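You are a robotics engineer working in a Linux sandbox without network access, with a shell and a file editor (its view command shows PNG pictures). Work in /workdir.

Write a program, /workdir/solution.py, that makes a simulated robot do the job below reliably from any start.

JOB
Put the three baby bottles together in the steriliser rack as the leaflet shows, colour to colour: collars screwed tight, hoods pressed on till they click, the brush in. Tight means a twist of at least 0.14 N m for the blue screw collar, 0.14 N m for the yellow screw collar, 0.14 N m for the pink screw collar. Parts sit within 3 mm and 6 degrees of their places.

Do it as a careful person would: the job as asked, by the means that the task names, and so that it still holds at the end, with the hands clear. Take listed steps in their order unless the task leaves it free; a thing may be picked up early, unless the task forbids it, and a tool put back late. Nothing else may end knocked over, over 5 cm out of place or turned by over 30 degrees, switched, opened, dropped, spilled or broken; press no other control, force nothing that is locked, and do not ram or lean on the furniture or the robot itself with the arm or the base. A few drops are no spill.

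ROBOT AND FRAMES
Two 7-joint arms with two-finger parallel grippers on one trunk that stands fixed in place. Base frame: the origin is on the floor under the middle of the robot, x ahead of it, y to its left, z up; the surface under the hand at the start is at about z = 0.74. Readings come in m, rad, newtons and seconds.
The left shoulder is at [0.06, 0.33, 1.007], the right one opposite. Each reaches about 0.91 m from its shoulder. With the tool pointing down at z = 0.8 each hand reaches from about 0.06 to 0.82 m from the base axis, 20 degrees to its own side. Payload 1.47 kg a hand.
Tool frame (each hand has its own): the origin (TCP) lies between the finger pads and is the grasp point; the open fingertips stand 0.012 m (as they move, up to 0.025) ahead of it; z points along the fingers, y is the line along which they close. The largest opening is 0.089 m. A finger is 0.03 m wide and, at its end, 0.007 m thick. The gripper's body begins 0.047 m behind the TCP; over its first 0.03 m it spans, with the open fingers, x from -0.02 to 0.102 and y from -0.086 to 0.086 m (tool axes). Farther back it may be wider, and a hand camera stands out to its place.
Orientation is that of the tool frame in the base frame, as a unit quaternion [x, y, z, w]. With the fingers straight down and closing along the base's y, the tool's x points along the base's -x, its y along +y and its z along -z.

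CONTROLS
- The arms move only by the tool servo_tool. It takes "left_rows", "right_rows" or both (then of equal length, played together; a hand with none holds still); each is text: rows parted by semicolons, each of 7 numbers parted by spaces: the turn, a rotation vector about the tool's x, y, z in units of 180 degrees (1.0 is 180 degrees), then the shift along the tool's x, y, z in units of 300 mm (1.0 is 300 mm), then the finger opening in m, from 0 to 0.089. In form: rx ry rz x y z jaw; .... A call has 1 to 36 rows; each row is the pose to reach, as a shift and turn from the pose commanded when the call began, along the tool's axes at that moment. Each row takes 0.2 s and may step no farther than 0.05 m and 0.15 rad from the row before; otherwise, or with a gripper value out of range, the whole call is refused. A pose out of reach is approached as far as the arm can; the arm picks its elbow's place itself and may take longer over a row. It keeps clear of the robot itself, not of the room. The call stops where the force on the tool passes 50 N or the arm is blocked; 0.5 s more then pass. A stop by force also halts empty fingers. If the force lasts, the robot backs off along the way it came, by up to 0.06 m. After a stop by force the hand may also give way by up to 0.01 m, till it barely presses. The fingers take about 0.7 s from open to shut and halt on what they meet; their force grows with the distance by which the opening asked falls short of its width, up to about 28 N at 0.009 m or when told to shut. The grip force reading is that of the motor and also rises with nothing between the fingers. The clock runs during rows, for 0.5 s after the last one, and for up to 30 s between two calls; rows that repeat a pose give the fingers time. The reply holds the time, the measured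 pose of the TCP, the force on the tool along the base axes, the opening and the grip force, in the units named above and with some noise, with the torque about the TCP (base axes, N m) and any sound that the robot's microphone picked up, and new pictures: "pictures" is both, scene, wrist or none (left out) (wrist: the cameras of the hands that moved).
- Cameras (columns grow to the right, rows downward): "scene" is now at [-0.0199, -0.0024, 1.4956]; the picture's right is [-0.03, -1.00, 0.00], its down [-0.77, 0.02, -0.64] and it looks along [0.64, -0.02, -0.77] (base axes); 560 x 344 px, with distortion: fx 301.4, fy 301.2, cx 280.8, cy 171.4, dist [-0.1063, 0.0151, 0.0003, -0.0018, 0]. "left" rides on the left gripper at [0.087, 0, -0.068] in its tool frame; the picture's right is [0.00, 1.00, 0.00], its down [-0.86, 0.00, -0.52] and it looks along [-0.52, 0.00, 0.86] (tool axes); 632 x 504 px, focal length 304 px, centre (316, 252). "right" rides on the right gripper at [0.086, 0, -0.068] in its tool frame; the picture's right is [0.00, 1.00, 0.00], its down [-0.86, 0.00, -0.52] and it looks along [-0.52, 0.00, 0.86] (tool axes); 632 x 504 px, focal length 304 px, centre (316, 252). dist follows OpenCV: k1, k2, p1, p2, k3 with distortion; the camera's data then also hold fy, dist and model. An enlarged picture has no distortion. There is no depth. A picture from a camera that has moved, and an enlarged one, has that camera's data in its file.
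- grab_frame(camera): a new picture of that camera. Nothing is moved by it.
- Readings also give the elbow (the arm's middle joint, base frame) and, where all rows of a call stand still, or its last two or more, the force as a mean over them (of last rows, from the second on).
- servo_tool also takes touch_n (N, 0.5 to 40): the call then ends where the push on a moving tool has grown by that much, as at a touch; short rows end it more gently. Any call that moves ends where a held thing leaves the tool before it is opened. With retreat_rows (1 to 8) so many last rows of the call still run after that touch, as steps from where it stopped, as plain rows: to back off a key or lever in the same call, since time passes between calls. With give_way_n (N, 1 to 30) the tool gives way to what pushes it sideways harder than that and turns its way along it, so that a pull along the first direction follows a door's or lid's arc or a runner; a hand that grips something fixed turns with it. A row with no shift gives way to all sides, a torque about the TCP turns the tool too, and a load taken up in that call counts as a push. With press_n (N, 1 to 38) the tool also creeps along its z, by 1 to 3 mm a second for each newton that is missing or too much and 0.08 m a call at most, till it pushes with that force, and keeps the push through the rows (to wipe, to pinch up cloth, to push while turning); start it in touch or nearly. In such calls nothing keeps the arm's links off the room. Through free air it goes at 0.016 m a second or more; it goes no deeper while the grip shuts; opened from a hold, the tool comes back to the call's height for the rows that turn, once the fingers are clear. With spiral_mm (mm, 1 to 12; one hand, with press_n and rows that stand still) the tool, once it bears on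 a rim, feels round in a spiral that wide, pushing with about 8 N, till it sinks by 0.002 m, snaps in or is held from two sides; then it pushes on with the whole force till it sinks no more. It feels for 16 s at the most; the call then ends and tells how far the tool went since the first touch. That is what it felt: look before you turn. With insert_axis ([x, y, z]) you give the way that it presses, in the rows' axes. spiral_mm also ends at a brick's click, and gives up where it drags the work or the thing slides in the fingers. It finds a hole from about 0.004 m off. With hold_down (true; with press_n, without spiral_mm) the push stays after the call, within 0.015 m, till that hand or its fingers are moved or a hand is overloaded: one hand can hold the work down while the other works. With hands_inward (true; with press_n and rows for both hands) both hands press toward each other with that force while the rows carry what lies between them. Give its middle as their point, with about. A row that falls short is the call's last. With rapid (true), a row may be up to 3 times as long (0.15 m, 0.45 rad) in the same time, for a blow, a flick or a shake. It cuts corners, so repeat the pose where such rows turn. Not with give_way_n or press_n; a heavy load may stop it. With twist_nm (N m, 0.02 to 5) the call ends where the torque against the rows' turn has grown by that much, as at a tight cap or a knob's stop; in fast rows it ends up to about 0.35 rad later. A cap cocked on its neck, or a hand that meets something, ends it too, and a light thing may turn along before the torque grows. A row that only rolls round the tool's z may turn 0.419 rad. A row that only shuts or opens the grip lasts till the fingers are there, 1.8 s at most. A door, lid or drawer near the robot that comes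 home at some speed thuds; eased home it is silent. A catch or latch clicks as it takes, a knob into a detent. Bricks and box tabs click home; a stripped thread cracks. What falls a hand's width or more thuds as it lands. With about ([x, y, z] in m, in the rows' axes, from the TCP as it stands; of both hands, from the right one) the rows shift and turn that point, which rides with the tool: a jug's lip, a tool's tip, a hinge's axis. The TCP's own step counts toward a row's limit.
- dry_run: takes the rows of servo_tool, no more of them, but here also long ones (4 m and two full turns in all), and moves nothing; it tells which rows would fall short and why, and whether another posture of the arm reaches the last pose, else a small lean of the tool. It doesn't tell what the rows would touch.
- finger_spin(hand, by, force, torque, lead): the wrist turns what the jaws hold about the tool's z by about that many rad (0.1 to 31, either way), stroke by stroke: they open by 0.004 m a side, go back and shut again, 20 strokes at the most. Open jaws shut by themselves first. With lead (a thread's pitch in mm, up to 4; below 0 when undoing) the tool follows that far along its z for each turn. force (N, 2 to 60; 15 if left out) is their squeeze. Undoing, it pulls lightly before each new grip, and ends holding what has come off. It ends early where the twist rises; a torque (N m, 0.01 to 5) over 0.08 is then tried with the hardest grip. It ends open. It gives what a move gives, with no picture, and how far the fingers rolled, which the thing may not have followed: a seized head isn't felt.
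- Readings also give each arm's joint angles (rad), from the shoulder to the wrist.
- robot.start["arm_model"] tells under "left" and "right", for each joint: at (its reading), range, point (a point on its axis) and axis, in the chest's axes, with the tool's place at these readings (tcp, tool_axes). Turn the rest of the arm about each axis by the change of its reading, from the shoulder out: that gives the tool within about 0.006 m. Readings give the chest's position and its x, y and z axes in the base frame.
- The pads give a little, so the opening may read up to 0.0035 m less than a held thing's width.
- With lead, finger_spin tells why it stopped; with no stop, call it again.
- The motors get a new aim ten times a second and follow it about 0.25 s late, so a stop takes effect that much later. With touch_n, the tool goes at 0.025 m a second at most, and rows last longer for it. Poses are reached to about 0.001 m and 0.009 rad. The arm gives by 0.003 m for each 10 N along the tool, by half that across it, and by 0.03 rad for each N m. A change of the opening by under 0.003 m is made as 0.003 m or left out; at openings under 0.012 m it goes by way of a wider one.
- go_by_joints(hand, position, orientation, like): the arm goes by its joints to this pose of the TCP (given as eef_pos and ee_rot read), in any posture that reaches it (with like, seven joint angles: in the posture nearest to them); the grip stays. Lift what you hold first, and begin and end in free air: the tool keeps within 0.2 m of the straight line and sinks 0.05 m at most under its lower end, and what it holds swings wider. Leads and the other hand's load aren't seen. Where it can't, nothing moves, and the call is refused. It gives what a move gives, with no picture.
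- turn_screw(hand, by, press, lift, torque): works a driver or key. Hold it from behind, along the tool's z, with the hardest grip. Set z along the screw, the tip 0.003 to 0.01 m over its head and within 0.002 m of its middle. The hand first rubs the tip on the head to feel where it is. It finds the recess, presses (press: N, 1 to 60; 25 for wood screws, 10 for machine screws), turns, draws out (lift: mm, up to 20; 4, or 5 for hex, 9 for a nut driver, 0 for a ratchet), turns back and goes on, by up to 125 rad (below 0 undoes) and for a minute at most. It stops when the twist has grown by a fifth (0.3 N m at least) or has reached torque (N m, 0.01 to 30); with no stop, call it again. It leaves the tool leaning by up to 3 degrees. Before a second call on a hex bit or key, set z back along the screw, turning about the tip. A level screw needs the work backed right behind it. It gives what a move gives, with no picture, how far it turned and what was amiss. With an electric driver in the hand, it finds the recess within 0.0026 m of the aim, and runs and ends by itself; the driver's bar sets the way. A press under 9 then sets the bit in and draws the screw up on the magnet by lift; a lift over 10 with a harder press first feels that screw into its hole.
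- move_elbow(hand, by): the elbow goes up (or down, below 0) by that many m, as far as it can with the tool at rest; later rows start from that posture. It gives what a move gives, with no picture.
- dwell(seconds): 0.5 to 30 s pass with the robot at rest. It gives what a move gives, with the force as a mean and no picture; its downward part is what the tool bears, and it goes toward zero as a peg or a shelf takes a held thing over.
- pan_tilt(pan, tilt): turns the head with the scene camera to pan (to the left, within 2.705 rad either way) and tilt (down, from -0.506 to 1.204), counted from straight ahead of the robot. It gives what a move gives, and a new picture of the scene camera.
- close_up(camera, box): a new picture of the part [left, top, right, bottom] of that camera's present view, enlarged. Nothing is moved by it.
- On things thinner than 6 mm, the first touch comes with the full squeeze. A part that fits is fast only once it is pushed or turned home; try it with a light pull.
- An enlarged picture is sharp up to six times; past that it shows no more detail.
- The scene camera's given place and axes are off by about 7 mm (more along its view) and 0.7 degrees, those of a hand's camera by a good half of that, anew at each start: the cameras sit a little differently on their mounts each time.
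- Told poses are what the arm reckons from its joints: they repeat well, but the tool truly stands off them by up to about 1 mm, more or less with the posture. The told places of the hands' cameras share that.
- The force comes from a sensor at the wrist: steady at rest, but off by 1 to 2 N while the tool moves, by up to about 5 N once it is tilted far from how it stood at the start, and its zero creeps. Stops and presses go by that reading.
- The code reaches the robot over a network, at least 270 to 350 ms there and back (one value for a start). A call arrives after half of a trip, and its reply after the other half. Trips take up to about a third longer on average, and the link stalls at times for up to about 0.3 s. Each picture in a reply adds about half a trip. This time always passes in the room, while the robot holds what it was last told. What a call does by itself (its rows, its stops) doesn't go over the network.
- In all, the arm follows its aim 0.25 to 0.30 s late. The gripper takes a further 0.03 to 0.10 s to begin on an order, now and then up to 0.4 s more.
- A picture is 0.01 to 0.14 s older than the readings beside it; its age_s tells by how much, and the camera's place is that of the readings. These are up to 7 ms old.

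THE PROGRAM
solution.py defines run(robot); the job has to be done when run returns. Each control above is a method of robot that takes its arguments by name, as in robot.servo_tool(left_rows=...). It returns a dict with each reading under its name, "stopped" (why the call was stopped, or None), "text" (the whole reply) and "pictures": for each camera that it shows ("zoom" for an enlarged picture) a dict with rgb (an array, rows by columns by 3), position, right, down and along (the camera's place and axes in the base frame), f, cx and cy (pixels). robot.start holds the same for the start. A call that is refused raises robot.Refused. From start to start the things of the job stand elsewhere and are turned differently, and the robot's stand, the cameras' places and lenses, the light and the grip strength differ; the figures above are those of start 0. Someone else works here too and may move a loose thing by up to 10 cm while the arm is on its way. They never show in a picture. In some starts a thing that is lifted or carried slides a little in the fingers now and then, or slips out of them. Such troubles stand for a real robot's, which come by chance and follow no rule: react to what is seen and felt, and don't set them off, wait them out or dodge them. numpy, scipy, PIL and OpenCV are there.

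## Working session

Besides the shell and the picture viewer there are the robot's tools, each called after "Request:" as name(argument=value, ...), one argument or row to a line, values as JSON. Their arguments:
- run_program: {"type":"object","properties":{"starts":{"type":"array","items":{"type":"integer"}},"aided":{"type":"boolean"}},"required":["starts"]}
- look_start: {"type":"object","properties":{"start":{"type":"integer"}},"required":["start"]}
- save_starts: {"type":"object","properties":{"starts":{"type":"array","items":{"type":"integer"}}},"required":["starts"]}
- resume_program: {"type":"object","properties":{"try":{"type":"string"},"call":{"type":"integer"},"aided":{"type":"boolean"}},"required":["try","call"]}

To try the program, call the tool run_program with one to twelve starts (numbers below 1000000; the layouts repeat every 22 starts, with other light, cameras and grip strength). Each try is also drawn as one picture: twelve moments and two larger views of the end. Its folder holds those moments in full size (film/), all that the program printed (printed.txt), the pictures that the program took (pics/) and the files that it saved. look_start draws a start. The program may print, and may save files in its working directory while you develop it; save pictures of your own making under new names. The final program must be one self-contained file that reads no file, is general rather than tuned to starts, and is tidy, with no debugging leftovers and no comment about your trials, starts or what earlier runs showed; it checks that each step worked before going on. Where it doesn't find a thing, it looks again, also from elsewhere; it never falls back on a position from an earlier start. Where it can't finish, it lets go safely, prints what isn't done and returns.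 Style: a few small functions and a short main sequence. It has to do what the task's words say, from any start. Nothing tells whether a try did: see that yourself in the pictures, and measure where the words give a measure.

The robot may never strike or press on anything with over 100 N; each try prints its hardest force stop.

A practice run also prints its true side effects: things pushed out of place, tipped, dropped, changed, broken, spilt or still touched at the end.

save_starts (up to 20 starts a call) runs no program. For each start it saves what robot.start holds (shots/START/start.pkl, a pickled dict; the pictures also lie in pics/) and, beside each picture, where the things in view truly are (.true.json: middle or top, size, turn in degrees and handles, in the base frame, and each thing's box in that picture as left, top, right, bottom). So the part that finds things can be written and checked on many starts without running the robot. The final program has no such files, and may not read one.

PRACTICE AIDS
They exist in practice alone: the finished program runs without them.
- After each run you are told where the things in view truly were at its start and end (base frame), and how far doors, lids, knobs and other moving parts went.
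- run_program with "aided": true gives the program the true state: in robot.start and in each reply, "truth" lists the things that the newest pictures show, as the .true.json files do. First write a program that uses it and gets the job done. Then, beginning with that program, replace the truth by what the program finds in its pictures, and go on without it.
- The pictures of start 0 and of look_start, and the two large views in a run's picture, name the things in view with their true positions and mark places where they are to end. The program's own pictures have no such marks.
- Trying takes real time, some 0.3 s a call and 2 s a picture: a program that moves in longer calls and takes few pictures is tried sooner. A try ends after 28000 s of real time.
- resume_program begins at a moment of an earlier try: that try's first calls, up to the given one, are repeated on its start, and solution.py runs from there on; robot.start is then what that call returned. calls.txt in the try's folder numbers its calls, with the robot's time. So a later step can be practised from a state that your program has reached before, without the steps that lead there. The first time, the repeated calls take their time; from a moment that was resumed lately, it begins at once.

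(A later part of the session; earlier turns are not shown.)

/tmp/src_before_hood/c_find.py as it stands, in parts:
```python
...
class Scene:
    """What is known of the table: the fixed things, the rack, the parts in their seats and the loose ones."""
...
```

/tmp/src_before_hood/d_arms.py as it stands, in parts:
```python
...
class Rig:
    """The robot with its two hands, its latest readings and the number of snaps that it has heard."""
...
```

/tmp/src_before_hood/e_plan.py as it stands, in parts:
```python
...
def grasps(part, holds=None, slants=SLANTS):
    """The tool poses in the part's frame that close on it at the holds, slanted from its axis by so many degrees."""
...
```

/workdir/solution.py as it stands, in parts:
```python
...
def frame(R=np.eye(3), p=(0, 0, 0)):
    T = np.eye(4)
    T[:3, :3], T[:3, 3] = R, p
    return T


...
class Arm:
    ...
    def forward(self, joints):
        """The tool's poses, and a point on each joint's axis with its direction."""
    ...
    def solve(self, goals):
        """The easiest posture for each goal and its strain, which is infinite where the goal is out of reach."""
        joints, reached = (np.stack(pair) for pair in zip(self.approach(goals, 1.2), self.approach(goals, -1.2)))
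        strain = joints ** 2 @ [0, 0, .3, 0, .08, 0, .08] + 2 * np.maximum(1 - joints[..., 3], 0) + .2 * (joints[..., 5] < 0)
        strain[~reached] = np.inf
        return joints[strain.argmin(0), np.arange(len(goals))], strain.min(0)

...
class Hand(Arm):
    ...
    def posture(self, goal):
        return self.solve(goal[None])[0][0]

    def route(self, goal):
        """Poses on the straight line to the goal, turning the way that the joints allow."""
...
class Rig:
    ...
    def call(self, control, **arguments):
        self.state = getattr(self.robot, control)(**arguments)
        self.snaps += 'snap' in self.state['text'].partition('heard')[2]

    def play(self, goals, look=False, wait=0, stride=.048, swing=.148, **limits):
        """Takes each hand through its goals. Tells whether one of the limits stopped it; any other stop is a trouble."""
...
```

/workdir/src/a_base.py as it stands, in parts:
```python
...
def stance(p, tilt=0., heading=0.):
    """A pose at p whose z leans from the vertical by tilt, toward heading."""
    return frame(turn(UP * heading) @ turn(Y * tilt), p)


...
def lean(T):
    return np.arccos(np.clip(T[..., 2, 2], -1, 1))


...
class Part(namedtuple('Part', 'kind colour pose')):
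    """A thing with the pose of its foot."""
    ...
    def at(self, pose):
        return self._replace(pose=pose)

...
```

```bash
cd /workdir; ls runs/034_start10; ./t2 034_start10 20 70 230
```

```text
calls.txt
ck_0004.pkl
ck_0017.pkl
ck_0029.pkl
ck_0043.pkl
ck_0056.pkl
ck_0063.pkl
ck_0069.pkl
ck_0075.pkl
film
film.png
pics
printed.txt
solution.py
trace.txt
v
#20 {pic,l3,touch_n: 6} p=[0.6126,0.261,0.8759] F=[0.0,0.1,0.0] w=0.0648 q=[0.44,0.4,-0.36,1.81,0.17,0.96,0.01] 
#21 {l2,touch_n: 6} p=[0.612,0.2616,0.8306] F=[0.0,0.1,-0.2] w=0.0648 q=[0.43,0.47,-0.34,1.85,0.19,0.86,0.01] 
#22 {l1} p=[0.6123,0.2614,0.8311] F=[-0.1,0.1,-0.1] w=0.0547 q=[0.43,0.47,-0.34,1.85,0.19,0.86,0.01] 
#23 {pic,l4} p=[0.6126,0.2615,0.881] F=[0.0,0.0,-0.7] w=0.0547 q=[0.44,0.4,-0.36,1.8,0.16,0.97,0.03] 
#24 {pic,l12} p=[0.542,0.0524,0.9529] F=[0.0,0.0,-0.6] w=0.0547 q=[0.65,0.3,-0.14,1.71,0.04,1.13,-0.02] 
#25 {pic,l3,touch_n: 6} p=[0.5409,0.0541,0.8756] F=[0.2,0.0,-0.5] w=0.0547 q=[0.68,0.37,-0.18,1.83,0.08,0.93,-0.05] 
#26 {l1,touch_n: 6} p=[0.5409,0.0541,0.8756] F=[0.3,0.0,-0.5] w=0.0547 q=[0.68,0.37,-0.18,1.83,0.08,0.93,-0.05] 
#27 {l25,touch_n: 6} p=[0.5426,0.0537,0.8392] F=[0.1,0.7,0.4] w=0.0547 q=[0.66,0.44,-0.16,1.85,0.08,0.86,-0.12] stopped in row 25 (left hand): TOUCH
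#28 {l1} p=[0.5425,0.0535,0.8391] F=[0.0,0.1,-0.2] w=0.0648 q=[0.66,0.44,-0.16,1.85,0.08,0.86,-0.12] 
#29 {pic,l7} p=[0.5421,0.054,0.9586] F=[0.0,0.1,-0.3] w=0.0648 q=[0.66,0.3,-0.16,1.7,0.04,1.16,-0.1] 
 == bottle pink #29 real=122
#30 {l16} p=[0.298,0.4635,1.0584] F=[0.3,-0.1,-0.2] w=0.0648 q=[0.2,-0.83,-0.46,2.37,-0.33,1.55,-0.12] 
#31 {pic,r18} p=[0.7974,-0.2487,0.8848] F=[-0.6,-0.5,0.8] w=0.0653 q=[0.43,0.77,-0.48,1.44,0.95,0.61,-0.5] 
#32 {pic,r3,touch_n: 6} p=[0.816,-0.2424,0.8155] F=[-0.4,-0.7,0.9] w=0.0653 q=[0.38,0.95,-0.42,1.31,1.05,0.58,-0.56] 
#33 {r2,touch_n: 6} p=[0.8382,-0.2299,0.7769] F=[-0.4,-0.5,1.9] w=0.0653 q=[0.29,1.1,-0.34,1.12,1.11,0.6,-0.56] 
#34 {r1} p=[0.838,-0.2298,0.7767] F=[-0.7,0.1,3.7] w=0.0547 q=[0.29,1.1,-0.34,1.13,1.11,0.6,-0.56] 
#35 {pic,r4} p=[0.8373,-0.23,0.826] F=[-0.5,-0.8,0.5] w=0.0547 q=[0.3,1.01,-0.37,1.16,1.05,0.65,-0.5] 
#36 {pic,r26} p=[0.8378,-0.2312,0.9675] F=[-0.2,-0.3,0.3] w=0.0 q=[0.33,0.86,-0.5,1.07,0.91,0.89,-0.3] stopped in row 4 (right hand): the held thing left the tool
 TROUBLE stopped in row 4 (right hand): the held thing left the tool
#37 {r1} p=[0.8382,-0.2311,0.9676] F=[-0.4,-0.6,0.7] w=0.0653 q=[0.33,0.86,-0.5,1.07,0.92,0.88,-0.3] 
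#38 {pic,r7} p=[0.8,-0.2587,1.0735] F=[-0.8,-0.3,1.1] w=0.0653 q=[0.34,0.64,-0.54,1.12,0.81,1.03,-0.25] 
#39 {r17} p=[0.2999,-0.3562,1.0595] F=[0.2,-0.2,0.4] w=0.0653 q=[0.31,-0.87,-0.26,2.44,-0.2,1.56,0.14] 
#40 {pic,l15,r15} p=[0.5102,0.2791,1.0596] F=[-0.1,0.1,0.0] w=0.0887 q=[0.76,-0.11,-0.61,1.87,-0.06,1.36,-1.41] p=[0.5102,-0.0999,1.0596] F=[0.3,-0.2,-0.4] w=0.0887 q=[0.72,0.09,-0.26,1.66,0.03,1.39,-1.12] 
#41 {pic,l16,r16} p=[0.58,0.4893,1.03] F=[0.2,0.1,-0.2] w=0.0887 q=[0.47,-0.15,-0.78,2.17,0.12,0.58,-0.42] p=[0.5394,-0.0193,1.0301] F=[-0.5,-0.7,0.9] w=0.0887 q=[0.85,0.03,-0.18,1.99,-0.46,0.76,0.94] 
#42 {pic,l9,r9} p=[0.5601,0.2192,1.0294] F=[0.3,0.0,0.0] w=0.0887 q=[0.45,-0.22,-0.2,2.28,-0.3,0.59,0.46] p=[0.5901,-0.3,1.0296] F=[-0.4,-0.6,1.0] w=0.0887 q=[0.69,-0.19,-0.6,2.23,-0.26,0.56,0.25] 
#43 {pic,l8,r8} p=[0.4198,0.3995,1.0294] F=[0.3,-0.1,-0.3] w=0.0887 q=[0.37,-0.6,-0.47,2.38,-0.28,1.14,0.04] p=[0.4196,-0.1999,1.0297] F=[-0.3,-0.3,0.4] w=0.0887 q=[0.75,-0.48,-0.31,2.34,-0.24,1.12,0.56] 
 == bottle blue #43 real=164
#44 {l8} p=[0.3004,0.4635,1.0601] F=[0.2,0.0,-0.1] w=0.0887 q=[0.24,-0.84,-0.48,2.36,-0.35,1.56,-0.09] 
#45 {pic,r11} p=[0.6526,-0.1831,0.9473] F=[-0.3,-0.5,0.5] w=0.0648 q=[0.61,0.33,-0.42,1.79,0.19,0.79,-0.12] 
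#46 {r2} p=[0.671,-0.2642,0.9478] F=[-0.4,-0.6,0.6] w=0.0648 q=[0.51,0.35,-0.47,1.76,0.27,0.82,-0.31] 
#47 {pic,r3,touch_n: 6} p=[0.6801,-0.2623,0.8733] F=[0.0,-0.2,0.5] w=0.0648 q=[0.46,0.48,-0.4,1.8,0.35,0.66,-0.37] 
#48 {r2,touch_n: 6} p=[0.6916,-0.259,0.8303] F=[0.0,-0.3,0.7] w=0.0648 q=[0.42,0.58,-0.35,1.77,0.4,0.59,-0.4] 
#49 {r1} p=[0.6915,-0.2593,0.8305] F=[0.1,-0.3,0.6] w=0.0547 q=[0.42,0.58,-0.36,1.77,0.4,0.59,-0.4] 
#50 {pic,r4} p=[0.6914,-0.2592,0.881] F=[-0.2,-0.2,0.0] w=0.0547 q=[0.48,0.51,-0.43,1.74,0.37,0.7,-0.37] 
#51 {pic,r18} p=[0.5355,0.1349,0.9497] F=[-0.3,-0.1,0.1] w=0.0544 q=[0.86,0.5,-0.14,1.5,0.19,0.9,-0.4] 
#52 {pic,r3,touch_n: 6} p=[0.5405,0.1456,0.8764] F=[-0.1,-0.2,0.3] w=0.0544 q=[0.85,0.61,-0.11,1.54,0.21,0.75,-0.41] 
#53 {r1,touch_n: 6} p=[0.5406,0.1457,0.8764] F=[0.1,-0.3,-0.1] w=0.0544 q=[0.86,0.61,-0.12,1.53,0.2,0.76,-0.4] 
#54 {r25,touch_n: 6} p=[0.5411,0.1466,0.8392] F=[-1.4,-0.1,4.0] w=0.0544 q=[0.85,0.67,-0.1,1.55,0.22,0.68,-0.43] 
#55 {r1} p=[0.5411,0.1466,0.8391] F=[-0.3,-0.2,0.4] w=0.0653 q=[0.85,0.67,-0.11,1.55,0.22,0.68,-0.43] 
#56 {pic,r7} p=[0.5312,0.1276,0.9525] F=[-0.1,-0.4,0.3] w=0.0653 q=[0.84,0.47,-0.12,1.53,0.17,0.9,-0.39] 
 == bottle pink #56 real=200
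 TROUBLE there is no way to handle the pink bottle
#57 {r1} p=[0.531,0.1278,0.9523] F=[-0.1,-0.3,0.4] w=0.0751 q=[0.84,0.47,-0.12,1.53,0.17,0.9,-0.39] 
#58 {pic,r7} p=[0.5204,0.1105,1.0703] F=[0.1,-0.3,0.4] w=0.0751 q=[0.83,0.36,-0.12,1.35,0.13,1.18,-0.36] 
#59 {r17} p=[0.2995,-0.3551,1.0606] F=[0.0,-0.1,0.1] w=0.0751 q=[0.42,-0.89,-0.32,2.43,-0.25,1.58,0.21] 
#60 {pic,l15,r15} p=[0.5706,0.1893,1.0794] F=[0.3,0.0,-0.4] w=0.0887 q=[0.66,0.2,-0.45,1.49,0.09,1.47,-1.36] p=[0.57,-0.1887,1.0797] F=[-0.3,-0.2,0.0] w=0.0887 q=[0.73,0.22,-0.54,1.48,0.11,1.48,-1.38] 
#61 {pic,l16,r16} p=[0.6401,0.3994,1.0495] F=[0.2,-0.2,-0.1] w=0.0887 q=[0.48,0.0,-0.62,2.0,0.12,0.62,-0.22] p=[0.5991,-0.11,1.0509] F=[-0.7,-0.5,0.9] w=0.0887 q=[0.95,0.02,-0.51,1.97,-0.33,0.7,0.65] 
#62 {pic,l9,r9} p=[0.6201,0.1292,1.0496] F=[0.4,-0.3,-0.5] w=0.0887 q=[0.69,0.06,-0.3,1.92,-0.28,0.7,0.56] p=[0.6518,-0.3903,1.0498] F=[-0.7,-0.6,1.0] w=0.0887 q=[0.62,0.04,-0.75,1.97,0.15,0.62,-0.22] 
#63 {pic,l8,r8} p=[0.4807,0.3094,1.0492] F=[0.4,0.0,-0.6] w=0.0887 q=[0.55,-0.37,-0.43,2.18,-0.19,1.13,0.2] p=[0.4797,-0.2905,1.0505] F=[0.0,-0.4,0.7] w=0.0887 q=[0.6,-0.37,-0.43,2.18,-0.2,1.13,0.26] 
 == bottle pink #63 real=223
 TROUBLE there is no way to handle the pink bottle
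#64 {r9} p=[0.2998,-0.3569,1.0604] F=[-0.1,0.1,0.0] w=0.0887 q=[0.48,-0.91,-0.35,2.43,-0.28,1.59,0.24] 
#65 {l10} p=[0.2991,0.4638,1.0606] F=[0.2,-0.2,-0.2] w=0.0887 q=[0.33,-0.87,-0.53,2.35,-0.4,1.59,-0.04] 
#66 {pic,l15,r15} p=[0.4703,0.2393,1.1105] F=[0.5,0.2,-0.4] w=0.0887 q=[0.99,-0.25,-0.66,1.83,-0.16,1.51,-1.21] p=[0.4695,-0.1406,1.111] F=[0.0,0.0,0.0] w=0.0887 q=[1.01,-0.09,-0.55,1.71,-0.04,1.51,-1.1] 
#67 {pic,l16,r16} p=[0.539,0.4498,1.0811] F=[0.3,-0.4,-0.2] w=0.0887 q=[0.5,-0.42,-0.7,2.23,-0.24,0.73,-0.09] p=[0.5002,-0.0598,1.08] F=[-0.9,-0.4,1.3] w=0.0887 q=[0.9,-0.19,-0.22,2.07,-0.48,0.88,0.91] 
#68 {pic,l9,r9} p=[0.5204,0.1798,1.0798] F=[0.3,-0.1,-0.2] w=0.0887 q=[0.55,-0.34,-0.15,2.23,-0.35,0.78,0.59] p=[0.5514,-0.3386,1.0799] F=[-0.7,-0.6,1.3] w=0.0887 q=[0.78,-0.45,-0.7,2.24,-0.46,0.76,0.31] 
#69 {pic,l8,r8} p=[0.3802,0.36,1.0796] F=[0.3,-0.2,-0.2] w=0.0887 q=[0.47,-0.76,-0.39,2.34,-0.3,1.35,0.2] p=[0.3797,-0.2411,1.0802] F=[-0.2,-0.4,0.5] w=0.0887 q=[0.81,-0.69,-0.35,2.31,-0.32,1.35,0.57] 
 == bottle pink #69 real=243
 TROUBLE there is no way to handle the pink bottle
#70 {l8} p=[0.3002,0.4641,1.0602] F=[0.2,-0.2,-0.3] w=0.0887 q=[0.35,-0.88,-0.54,2.35,-0.41,1.59,-0.02] 
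```

```bash
cd /workdir; grep -n "bottle" runs/034_start10/trace.txt | grep -v fit | head -20; src/py <<'E'
c=pickle.load(open('/workdir/runs/034_start10/ck_0056.pkl','rb'))
sc=Scene(); sc.board,sc.rack,sc.leaflet,sc.done,L=c['scene']; sc.loose=[Part(*p) for p in L]
class R: start=c['start']
rig=Rig(R)
print(sc.board[:3,3],sc.rack[:3,3])
for p in sc.loose: print(p.name,p.middle,p.pose[:3,2])
p=[p for p in sc.loose if p.kind=='bottle'][0]
pose=stance(p.pose[:3,3], lean(p.pose), np.arctan2(*p.pose[1::-1, 2]))
for h in rig.hands: why(sc,h,p.at(pose),grasps(p))
E
```

```text
8:      blue bottle [ 0.6934 -0.2594  0.8079] tilt 0
12:      yellow bottle [0.6123 0.2601 0.8081] tilt 0
20:      pink bottle [ 0.8719 -0.2257  0.7692] tilt 90
54:    == bottle yellow #17 t=70.2 real=84
87:    == bottle pink #29 t=110.8 real=122
132:      blue bottle [ 0.6948 -0.2606  0.8079] tilt 0
134:      pink bottle [ 0.8371 -0.1757  0.7683] tilt 90
136:    == bottle blue #43 t=161.0 real=164
170:    == bottle pink #56 t=207.7 real=200
171:    TROUBLE there is no way to handle the pink bottle
203:      pink bottle [ 0.8362 -0.176   0.7685] tilt 90
204:    == bottle pink #63 t=231.1 real=223
205:    TROUBLE there is no way to handle the pink bottle
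235:      pink bottle [ 0.8374 -0.1762  0.7686] tilt 90
237:    == bottle pink #69 t=258.5 real=243
238:    TROUBLE there is no way to handle the pink bottle
268:      pink bottle [ 0.8357 -0.1755  0.7688] tilt 90
270:    == bottle pink #75 t=282.1 real=261
271:    TROUBLE there is no way to handle the pink bottle
[0.618 0.054 0.752] [0.5426 0.0525 0.76  ]
blue hood [0.6819 0.4457 0.7735] [-0. -0.  1.]
yellow hood [ 0.4814 -0.2903  0.774 ] [0. 0. 1.]
teat [0.7325 0.0793 0.773 ] [-0.  0.  1.]
teat [0.6761 0.0394 0.773 ] [-0.  0.  1.]
blue collar [ 0.5017 -0.1663  0.7667] [ 0. -0.  1.]
pink collar [ 0.5962 -0.2253  0.767 ] [ 0. -0.  1.]
teat [0.4417 0.4138 0.7692] [-0.4565  0.0076  0.8897]
pink hood [0.4673 0.2591 0.7741] [ 0. -0.  1.]
vent [0.7732 0.3917 0.7611] [-0.7487  0.4735  0.464 ]
yellow collar [ 0.6189 -0.3214  0.767 ] [0. 0. 1.]
vent [0.4528 0.1301 0.76  ] [ 0.4609 -0.7651  0.4497]
pink bottle [ 0.8371 -0.1757  0.7683] [ 1.     -0.0039 -0.002 ]
vent [0.4439 0.2221 0.7585] [-0.9649 -0.2482  0.0859]
l 55 h78   30 bot r_______________________
l 55 h77   45 bot r_______________________
l 55 h75   60 top x_______________________
l 55 h75   60 bot x_______________________
l 55 h74   75 top x_______________________
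l 55 h74   75 bot x_______________________
l 55 h72   90 top xx_____________________x
l 55 h72   90 bot xx_____________________x
l 55 h70  105 top x_______________________
l 55 h70  105 bot x_______________________
l 55 h71   97 top xx_____________________x
l 55 h71   97 bot xx_____________________x
l 40 h120   30 bot rr_____________________r
l 40 h117   45 top rr_____________________r
l 40 h117   45 bot rr_____________________x
l 40 h113   60 top rr_____________________r
l 40 h113   60 bot rr_____________________x
l 55 h30   60 top x_______________________
l 55 h30   60 bot x_______________________
l 55 h28   75 top xx_____________________x
l 55 h28   75 bot xx_____________________x
l 55 h25   90 top xx_____________________x
l 55 h25   90 bot xx_____________________x
l 55 h22  105 top xx_____________________x
l 55 h22  105 bot xx_____________________x
l 55 h20  120 top x_______________________
l 55 h20  120 bot x_______________________
l 55 h24   97 top xx_____________________x
l 55 h24   97 bot xx_____________________x
r 55 h78   30 bot r_______________________
r 55 h77   45 bot r_______________________
r 55 h75   60 top x_______________________
r 55 h75   60 bot x_______________________
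r 55 h74   75 top x_______________________
r 55 h74   75 bot x_______________________
r 55 h72   90 top xx_____________________x
r 55 h72   90 bot xx_____________________x
r 55 h70  105 top x_______________________
r 55 h70  105 bot x_______________________
r 55 h71   97 top xx_____________________x
r 55 h71   97 bot xx_____________________x
r 40 h120   30 bot rr_____________________r
r 40 h117   45 top rr_____________________r
r 40 h117   45 bot rr_____________________x
r 40 h113   60 top rr_____________________r
r 40 h113   60 bot rr_____________________x
r 55 h30   60 top x_______________________
r 55 h30   60 bot x_______________________
r 55 h28   75 top xx_____________________x
r 55 h28   75 bot xx_____________________x
r 55 h25   90 top xx_____________________x
r 55 h25   90 bot xx_____________________x
r 55 h22  105 top xx_____________________x
r 55 h22  105 bot xx_____________________x
r 55 h20  120 top x_______________________
r 55 h20  120 bot x_______________________
r 55 h24   97 top xx_____________________x
r 55 h24   97 bot xx_____________________x
```

View /workdir/runs/034_start10/film.png

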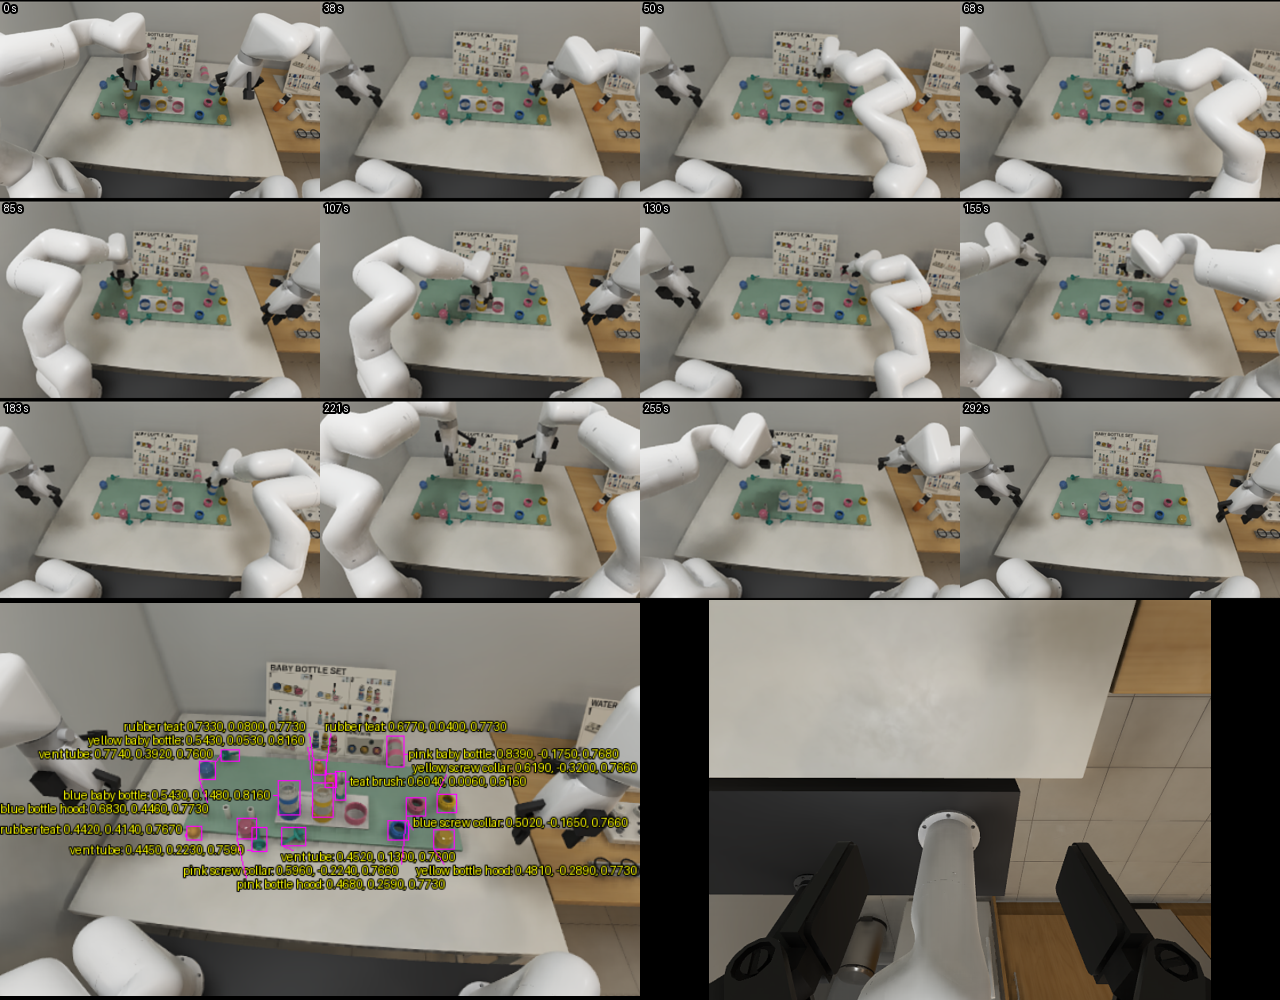

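```bash
cd /workdir; sed -n 87,105p runs/034_start10/trace.txt | cut -c1-330; echo; grep -n "== bottle blue" runs/034_start0/trace.txt | head -2; awk '/== bottle blue/{c++} c==1' runs/034_start0/trace.txt | head -32 | cut -c1-330
```

```text
    == bottle pink #29 t=110.8 real=122
      way right cost=2.4 w=0.055 slant=120 tilt=33 p=[ 0.8361 -0.2293  0.7775] q=[ 0.05  1.04  0.09  1.22  0.36  0.37 -0.2 ]
#30 t=120.6 real=132 servo {'left_rows': 16} p=[0.298, 0.4635, 1.0584] F=[0.3, -0.1, -0.2] M=[0.02, 0.04, 0.0] w=0.0648 g=0.1 q=[0.2, -0.83, -0.46, 2.37, -0.33, 1.55, -0.12] 
#31 t=125.7 real=136 servo {'pictures': 'wrist', 'right_rows': 18} p=[0.7974, -0.2487, 0.8848] F=[-0.6, -0.5, 0.8] M=[0.03, -0.01, 0.03] w=0.0653 g=0.0 q=[0.43, 0.77, -0.48, 1.44, 0.95, 0.61, -0.5] 
      fit35 pink bottle n=1 was=0.36 score=0.91 d=[ 1.1 -0.2 -0.1] rot=0.5 err=[-2.   0.1  1.1] tilt 90.7/90
#32 t=129.8 real=138 servo {'pictures': 'wrist', 'right_rows': 3, 'touch_n': 6} p=[0.816, -0.2424, 0.8155] F=[-0.4, -0.7, 0.9] M=[0.03, 0.03, 0.05] w=0.0653 g=0.1 q=[0.38, 0.95, -0.42, 1.31, 1.05, 0.58, -0.56] 
      fit36 pink bottle n=2 was=0.92 score=0.95 d=[ 0.2 -0.1 -0.6] rot=0.1 err=[-1.8  0.1  0.5] tilt 90.6/90
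#33 t=132.8 real=140 servo {'right_rows': 2, 'touch_n': 6} p=[0.8382, -0.2299, 0.7769] F=[-0.4, -0.5, 1.9] M=[-0.03, 0.02, 0.02] w=0.0653 g=0.1 q=[0.29, 1.1, -0.34, 1.12, 1.11, 0.6, -0.56] 
#34 t=134.5 real=141 servo {'right_rows': 1} p=[0.838, -0.2298, 0.7767] F=[-0.7, 0.1, 3.7] M=[0.03, 0.04, 0.03] w=0.0547 g=28.3 q=[0.29, 1.1, -0.34, 1.13, 1.11, 0.6, -0.56] 
#35 t=136.2 real=143 servo {'pictures': 'wrist', 'right_rows': 4} p=[0.8373, -0.23, 0.826] F=[-0.5, -0.8, 0.5] M=[0.04, 0.03, 0.04] w=0.0547 g=27.7 q=[0.3, 1.01, -0.37, 1.16, 1.05, 0.65, -0.5] 
      fit37 held pink bottle n=1 was=0.60 score=0.77 d=[0.2 0.9 0.1] rot=0.4 err=[-2.2 -0.1  0. ] tilt 90.6/90
      fit38 held pink bottle n=1 was=0.60 score=0.77 d=[0.2 0.9 0.1] rot=0.4 err=[-2.2 -0.1  0. ] tilt 90.6/90
      fit39 held pink bottle n=1 was=0.10 score=0.77 d=[ 2.9 -1.6  6.4] rot=11.3 err=[-2.2 -0.1 -0. ] tilt 90.6/90
      fit40 held pink bottle n=1 was=0.16 score=0.77 d=[-1.   3.5 -6.6] rot=11.5 err=[-2.2 -0.1  0. ] tilt 90.5/90
      way right cost=1.6 w=0.055 slant=120 tilt=61 p=[ 0.4749 -0.048   1.018 ] q=[ 0.15  0.39  0.06  1.63  0.87  1.73 -2.02]
#36 t=138.1 real=144 servo {'pictures': 'wrist', 'right_rows': 26} p=[0.8378, -0.2312, 0.9675] F=[-0.2, -0.3, 0.3] M=[0.0, 0.02, 0.01] w=0.0 g=22.0 q=[0.33, 0.86, -0.5, 1.07, 0.91, 0.89, -0.3] stopped in row 4 (right hand): the held thing left the tool; the commanded pose is now the measured one
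    TROUBLE stopped in row 4 (right hand): the held thing left the tool; the commanded pose is now the measured one
  File "solution.py", line 1045, in travel
    hand.move(path[0], *path, path[-1], goal, look=look)

120:    == bottle blue #41 t=167.3 real=172
175:    == bottle blue #55 t=220.4 real=217
    == bottle blue #41 t=167.3 real=172
      way right cost=1.3 w=0.055 slant=60 tilt=29 p=[ 0.6256 -0.4606  0.7727] q=[-0.53  0.78  0.19  1.54  0.38  1.08 -2.19]
#42 t=172.5 real=176 servo {'pictures': 'wrist', 'right_rows': 16} p=[0.6262, -0.4993, 0.8826] F=[0.1, 0.3, -0.1] M=[-0.04, 0.03, 0.01] w=0.0647 g=0.0 q=[-0.15, 0.72, -0.46, 1.34, 0.73, 1.49, -2.33] 
      fit53 blue bottle n=1 was=0.53 score=0.92 d=[-0.6  1.7  0.4] rot=2.6 err=[-0.1  1.4 -1.1] tilt 91.7/90
#43 t=176.9 real=178 servo {'pictures': 'wrist', 'right_rows': 3, 'touch_n': 6} p=[0.633, -0.4819, 0.8103] F=[0.2, 0.5, -0.4] M=[-0.05, 0.05, 0.04] w=0.0647 g=0.1 q=[-0.2, 0.96, -0.4, 1.13, 0.72, 1.58, -2.21] 
      fit54 blue bottle n=2 was=0.92 score=0.94 d=[-0.2 -0.3  0.5] rot=0.3 err=[-0.3  1.1 -0.6] tilt 91.4/90
#44 t=180.1 real=180 servo {'right_rows': 3, 'touch_n': 6} p=[0.6253, -0.4594, 0.7738] F=[0.2, 0.1, 0.1] M=[-0.03, 0.03, 0.02] w=0.0647 g=0.0 q=[-0.11, 0.82, -0.39, 1.51, 0.84, 1.26, -2.43] 
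#45 t=182.1 real=181 servo {'right_rows': 1} p=[0.6253, -0.4596, 0.7741] F=[0.1, 0.0, 0.1] M=[-0.02, 0.02, 0.01] w=0.0548 g=27.4 q=[-0.11, 0.82, -0.39, 1.51, 0.84, 1.26, -2.43] 
#46 t=183.8 real=183 servo {'pictures': 'wrist', 'right_rows': 4} p=[0.6255, -0.4592, 0.8242] F=[0.1, 0.3, -0.7] M=[-0.04, 0.02, 0.01] w=0.0548 g=27.5 q=[-0.11, 0.73, -0.41, 1.5, 0.79, 1.33, -2.38] 
      fit55 held blue bottle n=1 was=0.50 score=0.90 d=[ 0.6 -0.8 -0.3] rot=0.4 err=[-0.4  0.7 -0. ] tilt 91.2/90
      fit56 held blue bottle n=1 was=0.50 score=0.90 d=[ 0.6 -0.8 -0.3] rot=0.4 err=[-0.4  0.7 -0. ] tilt 91.2/90
      fit57 held blue bottle n=1 was=0.06 score=0.90 d=[0.5 0.8 3.5] rot=11.0 err=[-0.4  0.7 -0. ] tilt 91.1/90
      fit58 held blue bottle n=1 was=0.17 score=0.90 d=[ 0.7 -1.5 -4.4] rot=11.7 err=[-0.4  0.7 -0. ] tilt 91.2/90
      way right cost=1.4 w=0.055 slant=60 tilt=60 p=[0.5375 0.1515 0.8348] q=[ 1.1   0.94 -0.04  1.27 -1.1   1.26 -1.  ]
#47 t=190.8 real=189 servo {'pictures': 'wrist', 'right_rows': 28} p=[0.5036, 0.1699, 0.9254] F=[-0.5, -0.4, 0.2] M=[0.08, 0.03, 0.08] w=0.0539 g=25.6 q=[1.38, 0.83, -0.38, 1.28, -0.81, 1.26, -1.19] 
      fit59 held blue bottle n=1 was=0.28 score=0.84 d=[-3.4  1.8 -2.6] rot=1.0 err=[-0.  -0.5 -1. ] tilt 1.0/3
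      fit60 held blue bottle n=1 was=0.28 score=0.84 d=[-3.5  1.9 -2.5] rot=1.6 err=[-0.2 -0.4 -0.9] tilt 1.6/3
      fit61 held blue bottle n=1 was=0.07 score=0.84 d=[-6.7  3.6 -4.2] rot=9.8 err=[-0.2 -0.4 -0.9] tilt 1.6/3
      fit62 held blue bottle n=1 was=0.06 score=0.84 d=[-0.1  0.  -1.6] rot=12.9 err=[-0.2 -0.4 -0.9] tilt 1.6/3
      fit63 blue ring n=1 was=0.34 score=0.86 d=[-0.2 -0.  -1.1] rot=0.0 
#48 t=193.3 real=193 servo {'pictures': 'wrist', 'right_rows': 3, 'touch_n': 6} p=[0.5155, 0.1632, 0.9081] F=[-0.8, -0.2, 0.2] M=[0.05, -0.03, 0.08] w=0.0 g=21.7 q=[1.36, 0.85, -0.37, 1.3, -0.82, 1.22, -1.18] stopped in row 1 (right hand): the held thing left the tool; the commanded pose is now the measured one
    TROUBLE stopped in row 1 (right hand): the held thing left the tool; the commanded pose is now the measured one
  File "solution.py", line 1062, in creep
    if hand.move(*goals, look=look, touch_n=TOUCH):
       ~~~~~~~~~^^^^^^^^^^^^^^^^^^^^^^^^^^^^^^^^^^
  File "solution.py", line 803, in move
    return self.rig.play({self: goals}, **options)
           ~~~~~~~~~~~~~^^^^^^^^^^^^^^^^^^^^^^^^^^
  File "solution.py", line 851, in play
    raise Trouble(stopped)
#49 t=195.1 real=194 servo {'right_rows': 1} p=[0.5159, 0.1628, 0.9084] F=[-0.6, -0.6, 0.3] M=[0.07, -0.02, 0.11] w=0.0653 g=0.2 q=[1.36, 0.84, -0.37, 1.3, -0.82, 1.22, -1.17] 
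#50 t=197.6 real=197 servo {'pictures': 'wrist', 'right_rows': 7} p=[0.4554, 0.1957, 0.9889] F=[-0.1, -0.8, 0.0] M=[0.07, 0.0, 0.09] w=0.0653 g=0.2 q=[1.44, 0.79, -0.34, 1.16, -0.79, 1.44, -1.26] 
```

```bash
cd /workdir; grep -n "==\|TROUBLE\|survey" runs/034_start19/trace.txt | cut -c1-200
```

```text
5:    survey #4 rack [0.5435 0.0536 0.76  ] 16 loose; 0 done
22:    == brush socket #4 t=15.8 real=55
54:    == bottle yellow #17 t=82.7 real=101
87:    == bottle pink #29 t=121.1 real=137
121:    == bottle blue #42 t=165.4 real=178
157:    == vent yellow #57 t=207.5 real=217
190:    == vent pink #69 t=256.0 real=261
207:    TROUBLE the left arm finds no way
231:    survey #86 rack [0.5433 0.0518 0.76  ] 11 loose; 5 done
243:    == vent blue #86 t=319.5 real=311
260:    TROUBLE the left arm finds no way
284:    survey #103 rack [0.5432 0.052  0.76  ] 11 loose; 5 done
296:    == vent pink #103 t=383.8 real=359
313:    TROUBLE the left arm finds no way
337:    survey #120 rack [0.544  0.0519 0.76  ] 11 loose; 5 done
349:    == vent blue #120 t=445.6 real=400
382:    == vent pink #132 t=494.3 real=443
398:    TROUBLE the left arm finds no way
```

```bash
cd /workdir; sed -n 190,232p runs/034_start19/trace.txt | grep -v "^  *\(File\|~\|hand\.\|raise\|travel\|fit\)" | cut -c1-420; tail -32 runs/034_start19/trace.txt | grep -v "fit" | cut -c1-420; tail -8 runs/034_start19/calls.txt | cut -c1-300; cat runs/034_start19/printed.txt | tail
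```

```text
    == vent pink #69 t=256.0 real=261
      way left cost=0.4 w=0.040 slant=90 tilt=16 p=[0.772  0.5221 0.7785] q=[-0.18  1.01 -0.07  1.14 -0.14  0.76  0.68]
#70 t=267.5 real=270 servo {'left_rows': 27} p=[0.7453, 0.4866, 0.8994] F=[0.0, -0.2, -0.3] M=[0.05, -0.02, -0.01] w=0.0502 g=0.0 q=[0.27, 0.83, -0.69, 1.28, 0.38, 0.96, 0.32] 
#71 t=270.1 real=272 servo {'pictures': 'wrist', 'left_rows': 4} p=[0.7562, 0.506, 0.8943] F=[0.0, 0.2, -0.3] M=[-0.01, -0.01, -0.02] w=0.0502 g=0.1 q=[0.21, 0.88, -0.68, 1.2, 0.42, 0.97, 0.41] 
#72 t=274.5 real=275 servo {'pictures': 'wrist', 'left_rows': 3, 'touch_n': 6} p=[0.7688, 0.5066, 0.8208] F=[-0.1, -0.1, -0.1] M=[0.02, -0.02, -0.01] w=0.0502 g=0.1 q=[0.17, 1.12, -0.68, 0.97, 0.36, 1.04, 0.52] 
#73 t=277.5 real=277 servo {'left_rows': 2, 'touch_n': 6} p=[0.7718, 0.5206, 0.7779] F=[0.0, -0.1, -0.1] M=[0.02, 0.0, 0.0] w=0.0502 g=0.0 q=[0.14, 1.16, -0.65, 1.04, 0.46, 0.9, 0.44] 
#74 t=279.5 real=278 servo {'left_rows': 1} p=[0.7717, 0.5207, 0.7782] F=[-0.1, -0.2, -0.1] M=[0.04, 0.0, 0.0] w=0.0384 g=27.4 q=[0.14, 1.16, -0.66, 1.04, 0.46, 0.9, 0.44] 
#75 t=281.3 real=280 servo {'pictures': 'wrist', 'left_rows': 4} p=[0.7719, 0.5197, 0.8288] F=[-0.2, -0.1, -0.4] M=[0.04, -0.03, -0.02] w=0.0384 g=27.3 q=[0.15, 1.08, -0.67, 1.03, 0.43, 0.98, 0.44] 
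      way left cost=3.4 w=0.040 slant=93 tilt=93 p=[ 0.5273 -0.0565  0.8865] q=[ 1.22  0.98 -0.15  1.42 -1.33  1.7   2.4 ]
#76 t=283.6 real=283 servo {'pictures': 'wrist', 'left_rows': 32} p=[0.7702, 0.5198, 0.9995] F=[-0.1, 0.1, -1.1] M=[0.03, -0.03, 0.0] w=0.0384 g=27.2 q=[-0.08, 1.1, -0.61, 0.37, 0.35, 1.52, 0.51] left hand out of reach, approached as far as the arm can: row 4 (row 4: the arm is stretched; short by 0.006 m and 0.0 rad)
#77 t=286.9 real=286 servo {'left_rows': 6} p=[0.5605, 0.52, 1.1197] F=[-0.2, -0.1, -0.2] M=[0.04, -0.03, 0.0] w=0.0384 g=27.3 q=[0.14, 0.02, -0.43, 1.65, -0.2, 1.26, 0.56] 
    TROUBLE the left arm finds no way
#78 t=291.8 real=290 servo {'left_rows': 13} p=[0.7724, 0.5246, 0.8341] F=[0.0, -0.2, -0.4] M=[0.04, -0.01, -0.01] w=0.0384 g=27.4 q=[-0.07, 0.87, -0.25, 1.28, 0.1, 0.68, 0.53] 
#79 t=295.0 real=293 servo {'left_rows': 2, 'touch_n': 6} p=[0.7719, 0.5247, 0.7803] F=[0.0, 0.5, 2.4] M=[-0.04, 0.09, -0.03] w=0.0384 g=27.2 q=[-0.09, 0.96, -0.22, 1.28, 0.12, 0.59, 0.52] 
#80 t=297.3 real=294 servo {'left_rows': 1} p=[0.7709, 0.5242, 0.7763] F=[-0.2, 0.1, 0.0] M=[0.01, -0.05, -0.03] w=0.0502 g=0.1 q=[-0.08, 0.96, -0.23, 1.29, 0.12, 0.58, 0.53] 
#81 t=299.7 real=295 servo {'pictures': 'wrist', 'left_rows': 7} p=[0.7479, 0.5095, 0.8922] F=[-0.1, -0.1, 0.1] M=[0.01, -0.01, -0.01] w=0.0502 g=0.0 q=[-0.03, 0.69, -0.27, 1.42, 0.08, 0.72, 0.54] 
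#82 t=304.1 real=298 servo {'left_rows': 16} p=[0.2993, 0.4639, 1.0596] F=[0.2, 0.2, 0.2] M=[-0.02, 0.03, -0.01] w=0.0502 g=0.0 q=[-0.12, -0.74, -0.26, 2.38, -0.17, 1.49, -0.3] 
#83 t=308.5 real=300 servo {'pictures': 'wrist', 'left_rows': 15, 'right_rows': 15} p=[0.5103, 0.2803, 1.0607] F=[-0.1, 0.2, -0.7] M=[-0.03, -0.02, 0.02] w=0.0889 g=0.0 q=[0.36, -0.09, -0.24, 1.87, -0.02, 1.36, -1.44] p=[0.5101, -0.0994, 1.0588] F=[-0.5, -0.1, 0.6] M=[0.01, -0.06, 0.0] w=0.0889 g=0.0 q=[0.74, 0.1, -0.28, 1.67, 0.02, 1.38, -1.12] 
#84 t=313.2 real=303 servo {'pictures': 'wrist', 'left_rows': 16, 'right_rows': 16} p=[0.5795, 0.4909, 1.0308] F=[0.1, 0.2, -0.3] M=[-0.02, -0.03, -0.05] w=0.0889 g=0.0 q=[0.07, -0.11, -0.4, 2.16, 0.23, 0.6, -0.5] p=[0.5403, -0.0202, 1.0307] F=[0.2, 0.0, 1.0] M=[-0.01, 0.09, 0.0] w=0.0889 g=0.1 q=[0.87, 0.03, -0.21, 1.98, -0.45, 0.75, 0.94] 
#85 t=316.4 real=305 servo {'pictures': 'wrist', 'left_rows': 9, 'right_rows': 9} p=[0.5608, 0.2193, 1.0298] F=[-0.3, 0.0, 0.0] M=[0.01, -0.05, -0.02] w=0.0889 g=0.0 q=[0.15, -0.22, 0.1, 2.28, -0.19, 0.57, 0.39] p=[0.5902, -0.3009, 1.0299] F=[0.4, 0.0, 1.1] M=[-0.01, 0.13, -0.01] w=0.0889 g=0.0 q=[0.7, -0.19, -0.62, 2.23, -0.26, 0.56, 0.25] 
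#86 t=319.5 real=308 servo {'pictures': 'wrist', 'left_rows': 8, 'right_rows': 8} p=[0.4202, 0.3992, 1.0295] F=[0.3, -0.1, 0.1] M=[0.01, 0.04, 0.01] w=0.0889 g=0.0 q=[0.1, -0.55, -0.26, 2.4, -0.12, 1.1, -0.08] p=[0.4199, -0.2006, 1.0302] F=[0.1, 0.3, 0.5] M=[-0.05, 0.03, -0.01] w=0.0889 g=0.0 q=[0.76, -0.48, -0.31, 2.34, -0.25, 1.12, 0.56] 
    survey #86 rack [0.5433 0.0518 0.76  ] 11 loose; 5 done
      pink hood [0.729  0.3528 0.7738] tilt 0
#134 t=508.1 real=451 servo {'pictures': 'wrist', 'left_rows': 3, 'touch_n': 6} p=[0.4866, 0.3579, 0.8341] F=[-0.2, -0.1, 0.1] M=[0.02, -0.03, -0.01] w=0.0505 g=0.0 q=[-0.22, 0.14, 0.26, 2.28, -0.39, 0.86, 0.25] 
#135 t=511.3 real=454 servo {'left_rows': 2, 'touch_n': 6} p=[0.483, 0.3697, 0.7904] F=[-0.1, -0.1, -0.2] M=[0.02, -0.02, 0.0] w=0.0505 g=0.1 q=[-0.22, 0.22, 0.22, 2.33, -0.46, 0.72, 0.3] 
#136 t=513.2 real=456 servo {'left_rows': 1} p=[0.4829, 0.3698, 0.7905] F=[-0.2, -0.1, 0.2] M=[0.01, -0.02, 0.0] w=0.0388 g=27.4 q=[-0.22, 0.22, 0.22, 2.33, -0.46, 0.72, 0.3] 
#137 t=515.0 real=458 servo {'pictures': 'wrist', 'left_rows': 4} p=[0.483, 0.3697, 0.8405] F=[-0.2, 0.0, -0.7] M=[0.02, -0.01, -0.01] w=0.0388 g=26.9 q=[-0.23, 0.11, 0.24, 2.31, -0.37, 0.85, 0.21] 
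      way left cost=1.5 w=0.040 slant=56 tilt=56 p=[ 0.5259 -0.0349  0.8803] q=[ 0.96  0.48 -0.01  2.26  0.89 -0.68 -0.37]
#138 t=521.5 real=464 servo {'pictures': 'wrist', 'left_rows': 25} p=[0.4913, -0.0233, 1.0031] F=[0.1, -0.3, 0.1] M=[0.02, -0.02, 0.02] w=0.0388 g=27.5 q=[-1.03, -0.5, 1.72, 1.94, 3.08, -0.25, -2.46] 
#139 t=523.4 real=465 servo {'left_rows': 4} p=[0.4907, -0.0235, 1.12] F=[-0.1, -0.1, 0.1] M=[0.01, -0.03, -0.04] w=0.0388 g=27.7 q=[-1.08, -0.24, 1.89, 1.69, 2.64, -0.58, -2.22] 
    TROUBLE the left arm finds no way
  File "solution.py", line 1178, in line_up
    travel(scene, hand, moved(backed(tool, .045), UP * (rise + .03)), look=True)
    ~~~~~~^^^^^^^^^^^^^^^^^^^^^^^^^^^^^^^^^^^^^^^^^^^^^^^^^^^^^^^^^^^^^^^^^^^^^^
  File "solution.py", line 1049, in travel
    hand.swing(end)
    ~~~~~~~~~~^^^^^
  File "solution.py", line 815, in swing
    raise Trouble(f'the {self.name} arm finds no way') from None
#140 t=527.5 real=469 servo {'left_rows': 13} p=[0.3477, 0.1551, 0.8563] F=[0.2, -0.5, 0.4] M=[0.04, 0.04, 0.03] w=0.0384 g=26.4 q=[-0.36, -0.99, 1.74, 2.79, 2.72, -0.01, -1.2] 
#141 t=530.0 real=471 servo {'left_rows': 7} p=[0.4199, 0.1548, 1.1197] F=[-0.3, -0.1, 0.0] M=[0.0, -0.05, -0.02] w=0.0384 g=26.6 q=[0.36, -0.45, 0.45, 2.24, 2.41, -0.68, -1.92] 
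#142 t=534.1 real=476 servo {'left_rows': 11} p=[0.3468, 0.1541, 0.8563] F=[0.3, -0.1, 0.3] M=[0.01, 0.04, -0.03] w=0.0384 g=26.2 q=[0.76, 0.28, 0.51, 3.01, 1.17, -1.15, 0.07] 
#143 t=537.2 real=478 servo {'left_rows': 2, 'touch_n': 6} p=[0.3472, 0.156, 0.8032] F=[0.1, -0.4, 0.8] M=[-0.02, 0.0, -0.03] w=0.0384 g=26.4 q=[0.77, 0.61, 0.38, 2.96, 0.97, -1.37, 0.24] 
#144 t=538.6 real=479 servo {'left_rows': 1} p=[0.3474, 0.1558, 0.8032] F=[0.1, -0.3, 0.0] M=[0.02, -0.03, 0.0] w=0.0505 g=0.1 q=[0.77, 0.61, 0.38, 2.95, 0.98, -1.36, 0.24] 
#145 t=540.6 real=482 servo {'pictures': 'wrist', 'left_rows': 7} p=[0.3161, 0.1573, 0.8252] F=[0.3, -0.3, -0.2] M=[0.03, -0.04, -0.01] w=0.0505 g=0.1 q=[0.59, 0.61, 0.71, 3.0, 1.15, -1.46, 0.17] left hand out of reach, approached as far as the arm can: row 3 (row 3: the arm would meet the robot's body; short by 0.011 m and 0.0 rad)
#146 t=542.0 real=483 servo {'left_rows': 17} p=[0.316, 0.1573, 0.8263] F=[0.1, -0.1, -0.1] M=[0.01, -0.06, -0.03] w=0.0505 g=0.1 q=[0.59, 0.6, 0.72, 3.0, 1.16, -1.45, 0.17] left hand out of reach, approached as far as the arm can: row 1 (row 1: the arm would meet the robot's body; short by 0.041 m and 0.0 rad)
#147 t=543.1 real=483 servo {'left_rows': 7} p=[0.316, 0.1573, 0.8263] F=[0.0, -0.2, -0.1] M=[0.02, -0.06, -0.02] w=0.0505 g=0.0 q=[0.59, 0.6, 0.72, 3.0, 1.16, -1.45, 0.17] left hand out of reach, approached as far as the arm can: row 1 (row 1: the arm would meet the robot's body; short by 0.041 m and 0.0 rad)
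#148 t=547.6 real=487 go_by {'hand': 'left'} p=[0.4196, 0.4642, 1.1201] F=[0.2, -0.3, 0.2] M=[0.05, 0.02, 0.0] w=0.0505 g=0.0 q=[-0.35, -0.3, 0.0, 1.91, -0.0, 1.53, -0.35] 
#149 t=549.8 real=488 servo {'left_rows': 5} p=[0.3008, 0.4642, 1.0602] F=[0.1, 0.1, -0.2] M=[-0.02, 0.02, 0.0] w=0.0505 g=0.1 q=[-0.39, -0.7, -0.08, 2.37, -0.05, 1.47, -0.44] 
142 534.1 s servo_tool
143 537.2 s servo_tool
144 538.6 s servo_tool
145 540.6 s servo_tool
146 542.0 s servo_tool
147 543.1 s servo_tool
148 547.6 s go_by_joints
149 549.8 s servo_tool
('vent', 'blue'): the left arm finds no way
survey #103 rack [0.5432 0.052  0.76  ] 11 loose; 5 done
== vent pink #103 t=383.8 real=359
('vent', 'pink'): the left arm finds no way
survey #120 rack [0.544  0.0519 0.76  ] 11 loose; 5 done
== vent blue #120 t=445.6 real=400
== vent pink #132 t=494.3 real=443
('vent', 'pink'): the left arm finds no way
('vent', 'pink'): the left arm finds no way
real 488 s, sim 549.8 s
```

```bash
cd /workdir; cat src/build; cat > dev/e_swing.py <<'E'

np.set_printoptions(precision=2, suppress=True, linewidth=200)
def run(robot):
    rig = Rig(robot); L, R = rig.hands
    print('limits', L.limits)
    rig.play({h: h.route(h.rest) for h in rig.hands})
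    def go(hand, goal, like, tag):
        t = rig.state['clock']; q0 = hand.joints
        k = dict(like=list(map(float, like))) if like is not None else {}
        try:
            rig.call('go_by_joints', hand=hand.name, position=goal[:3, 3].tolist(), orientation=Rotation.from_matrix(goal[:3, :3]).as_quat().tolist(), **k)
            hand.aim = hand.pose
            extra = ' | '.join(l for l in rig.state['text'].split('\n') if 'joints allow' not in l and not l.startswith(('left_', 'right_', 'clock', 'chest', 'head', 'truth')))
            print(tag, 'ok', f"{rig.state['clock']-t:.1f}s", 'like', like, 'got', hand.joints, extra[:200]); return True
        except robot.Refused as e:
            print(tag, 'REFUSED from', q0, 'like', like, str(e)[:300]); return False
    def aloft(q, z=1.12):
        T = L.forward(np.array([q]))[0][0]
        return frame(T[:3, :3], [np.clip(T[0, 3], .42, .56), T[1, 3], z])
    A = aloft([0.14, 0.02, -0.43, 1.65, -0.2, 1.26, 0.56])
    for n, q in enumerate([[1.22, .98, -.15, 1.42, -1.33, 1.7, 2.4], [.96, .48, -.01, 2.26, .89, -.68, -.37], [1.1, .94, -.04, 1.27, -1.1, 1.26, -1.]]):
        for z in (1.12, 1.02):
            go(L, A, L.posture(A), 'A')
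            B = aloft(q, z); print(n, z, 'strain', L.solve(B[None])[1], B[:3, 3])
            go(L, B, L.posture(B), 'B') or go(L, B, None, 'Bfree')
    print(rig.state['text'])
E
cat src/[a-f]_*.py dev/e_swing.py > solution.py
```

```text
#!/bin/bash
# build            -> clean solution.py ;  build dev [python lines] -> with the dev harness
cd /workdir; python3 - "$@" <<'P'
import glob,sys
s='\n\n\n'.join(open(f).read().strip('\n') for f in sorted(glob.glob('src/[a-z]_*.py')))+'\n'
if len(sys.argv)>1: s+='\n'+'\n'.join(sys.argv[2:])+'\n'+open('src/spy.py').read()
compile(s,'solution.py','exec'); open('solution.py','w').write(s); print(s.count('\n'),'lines')
P
```

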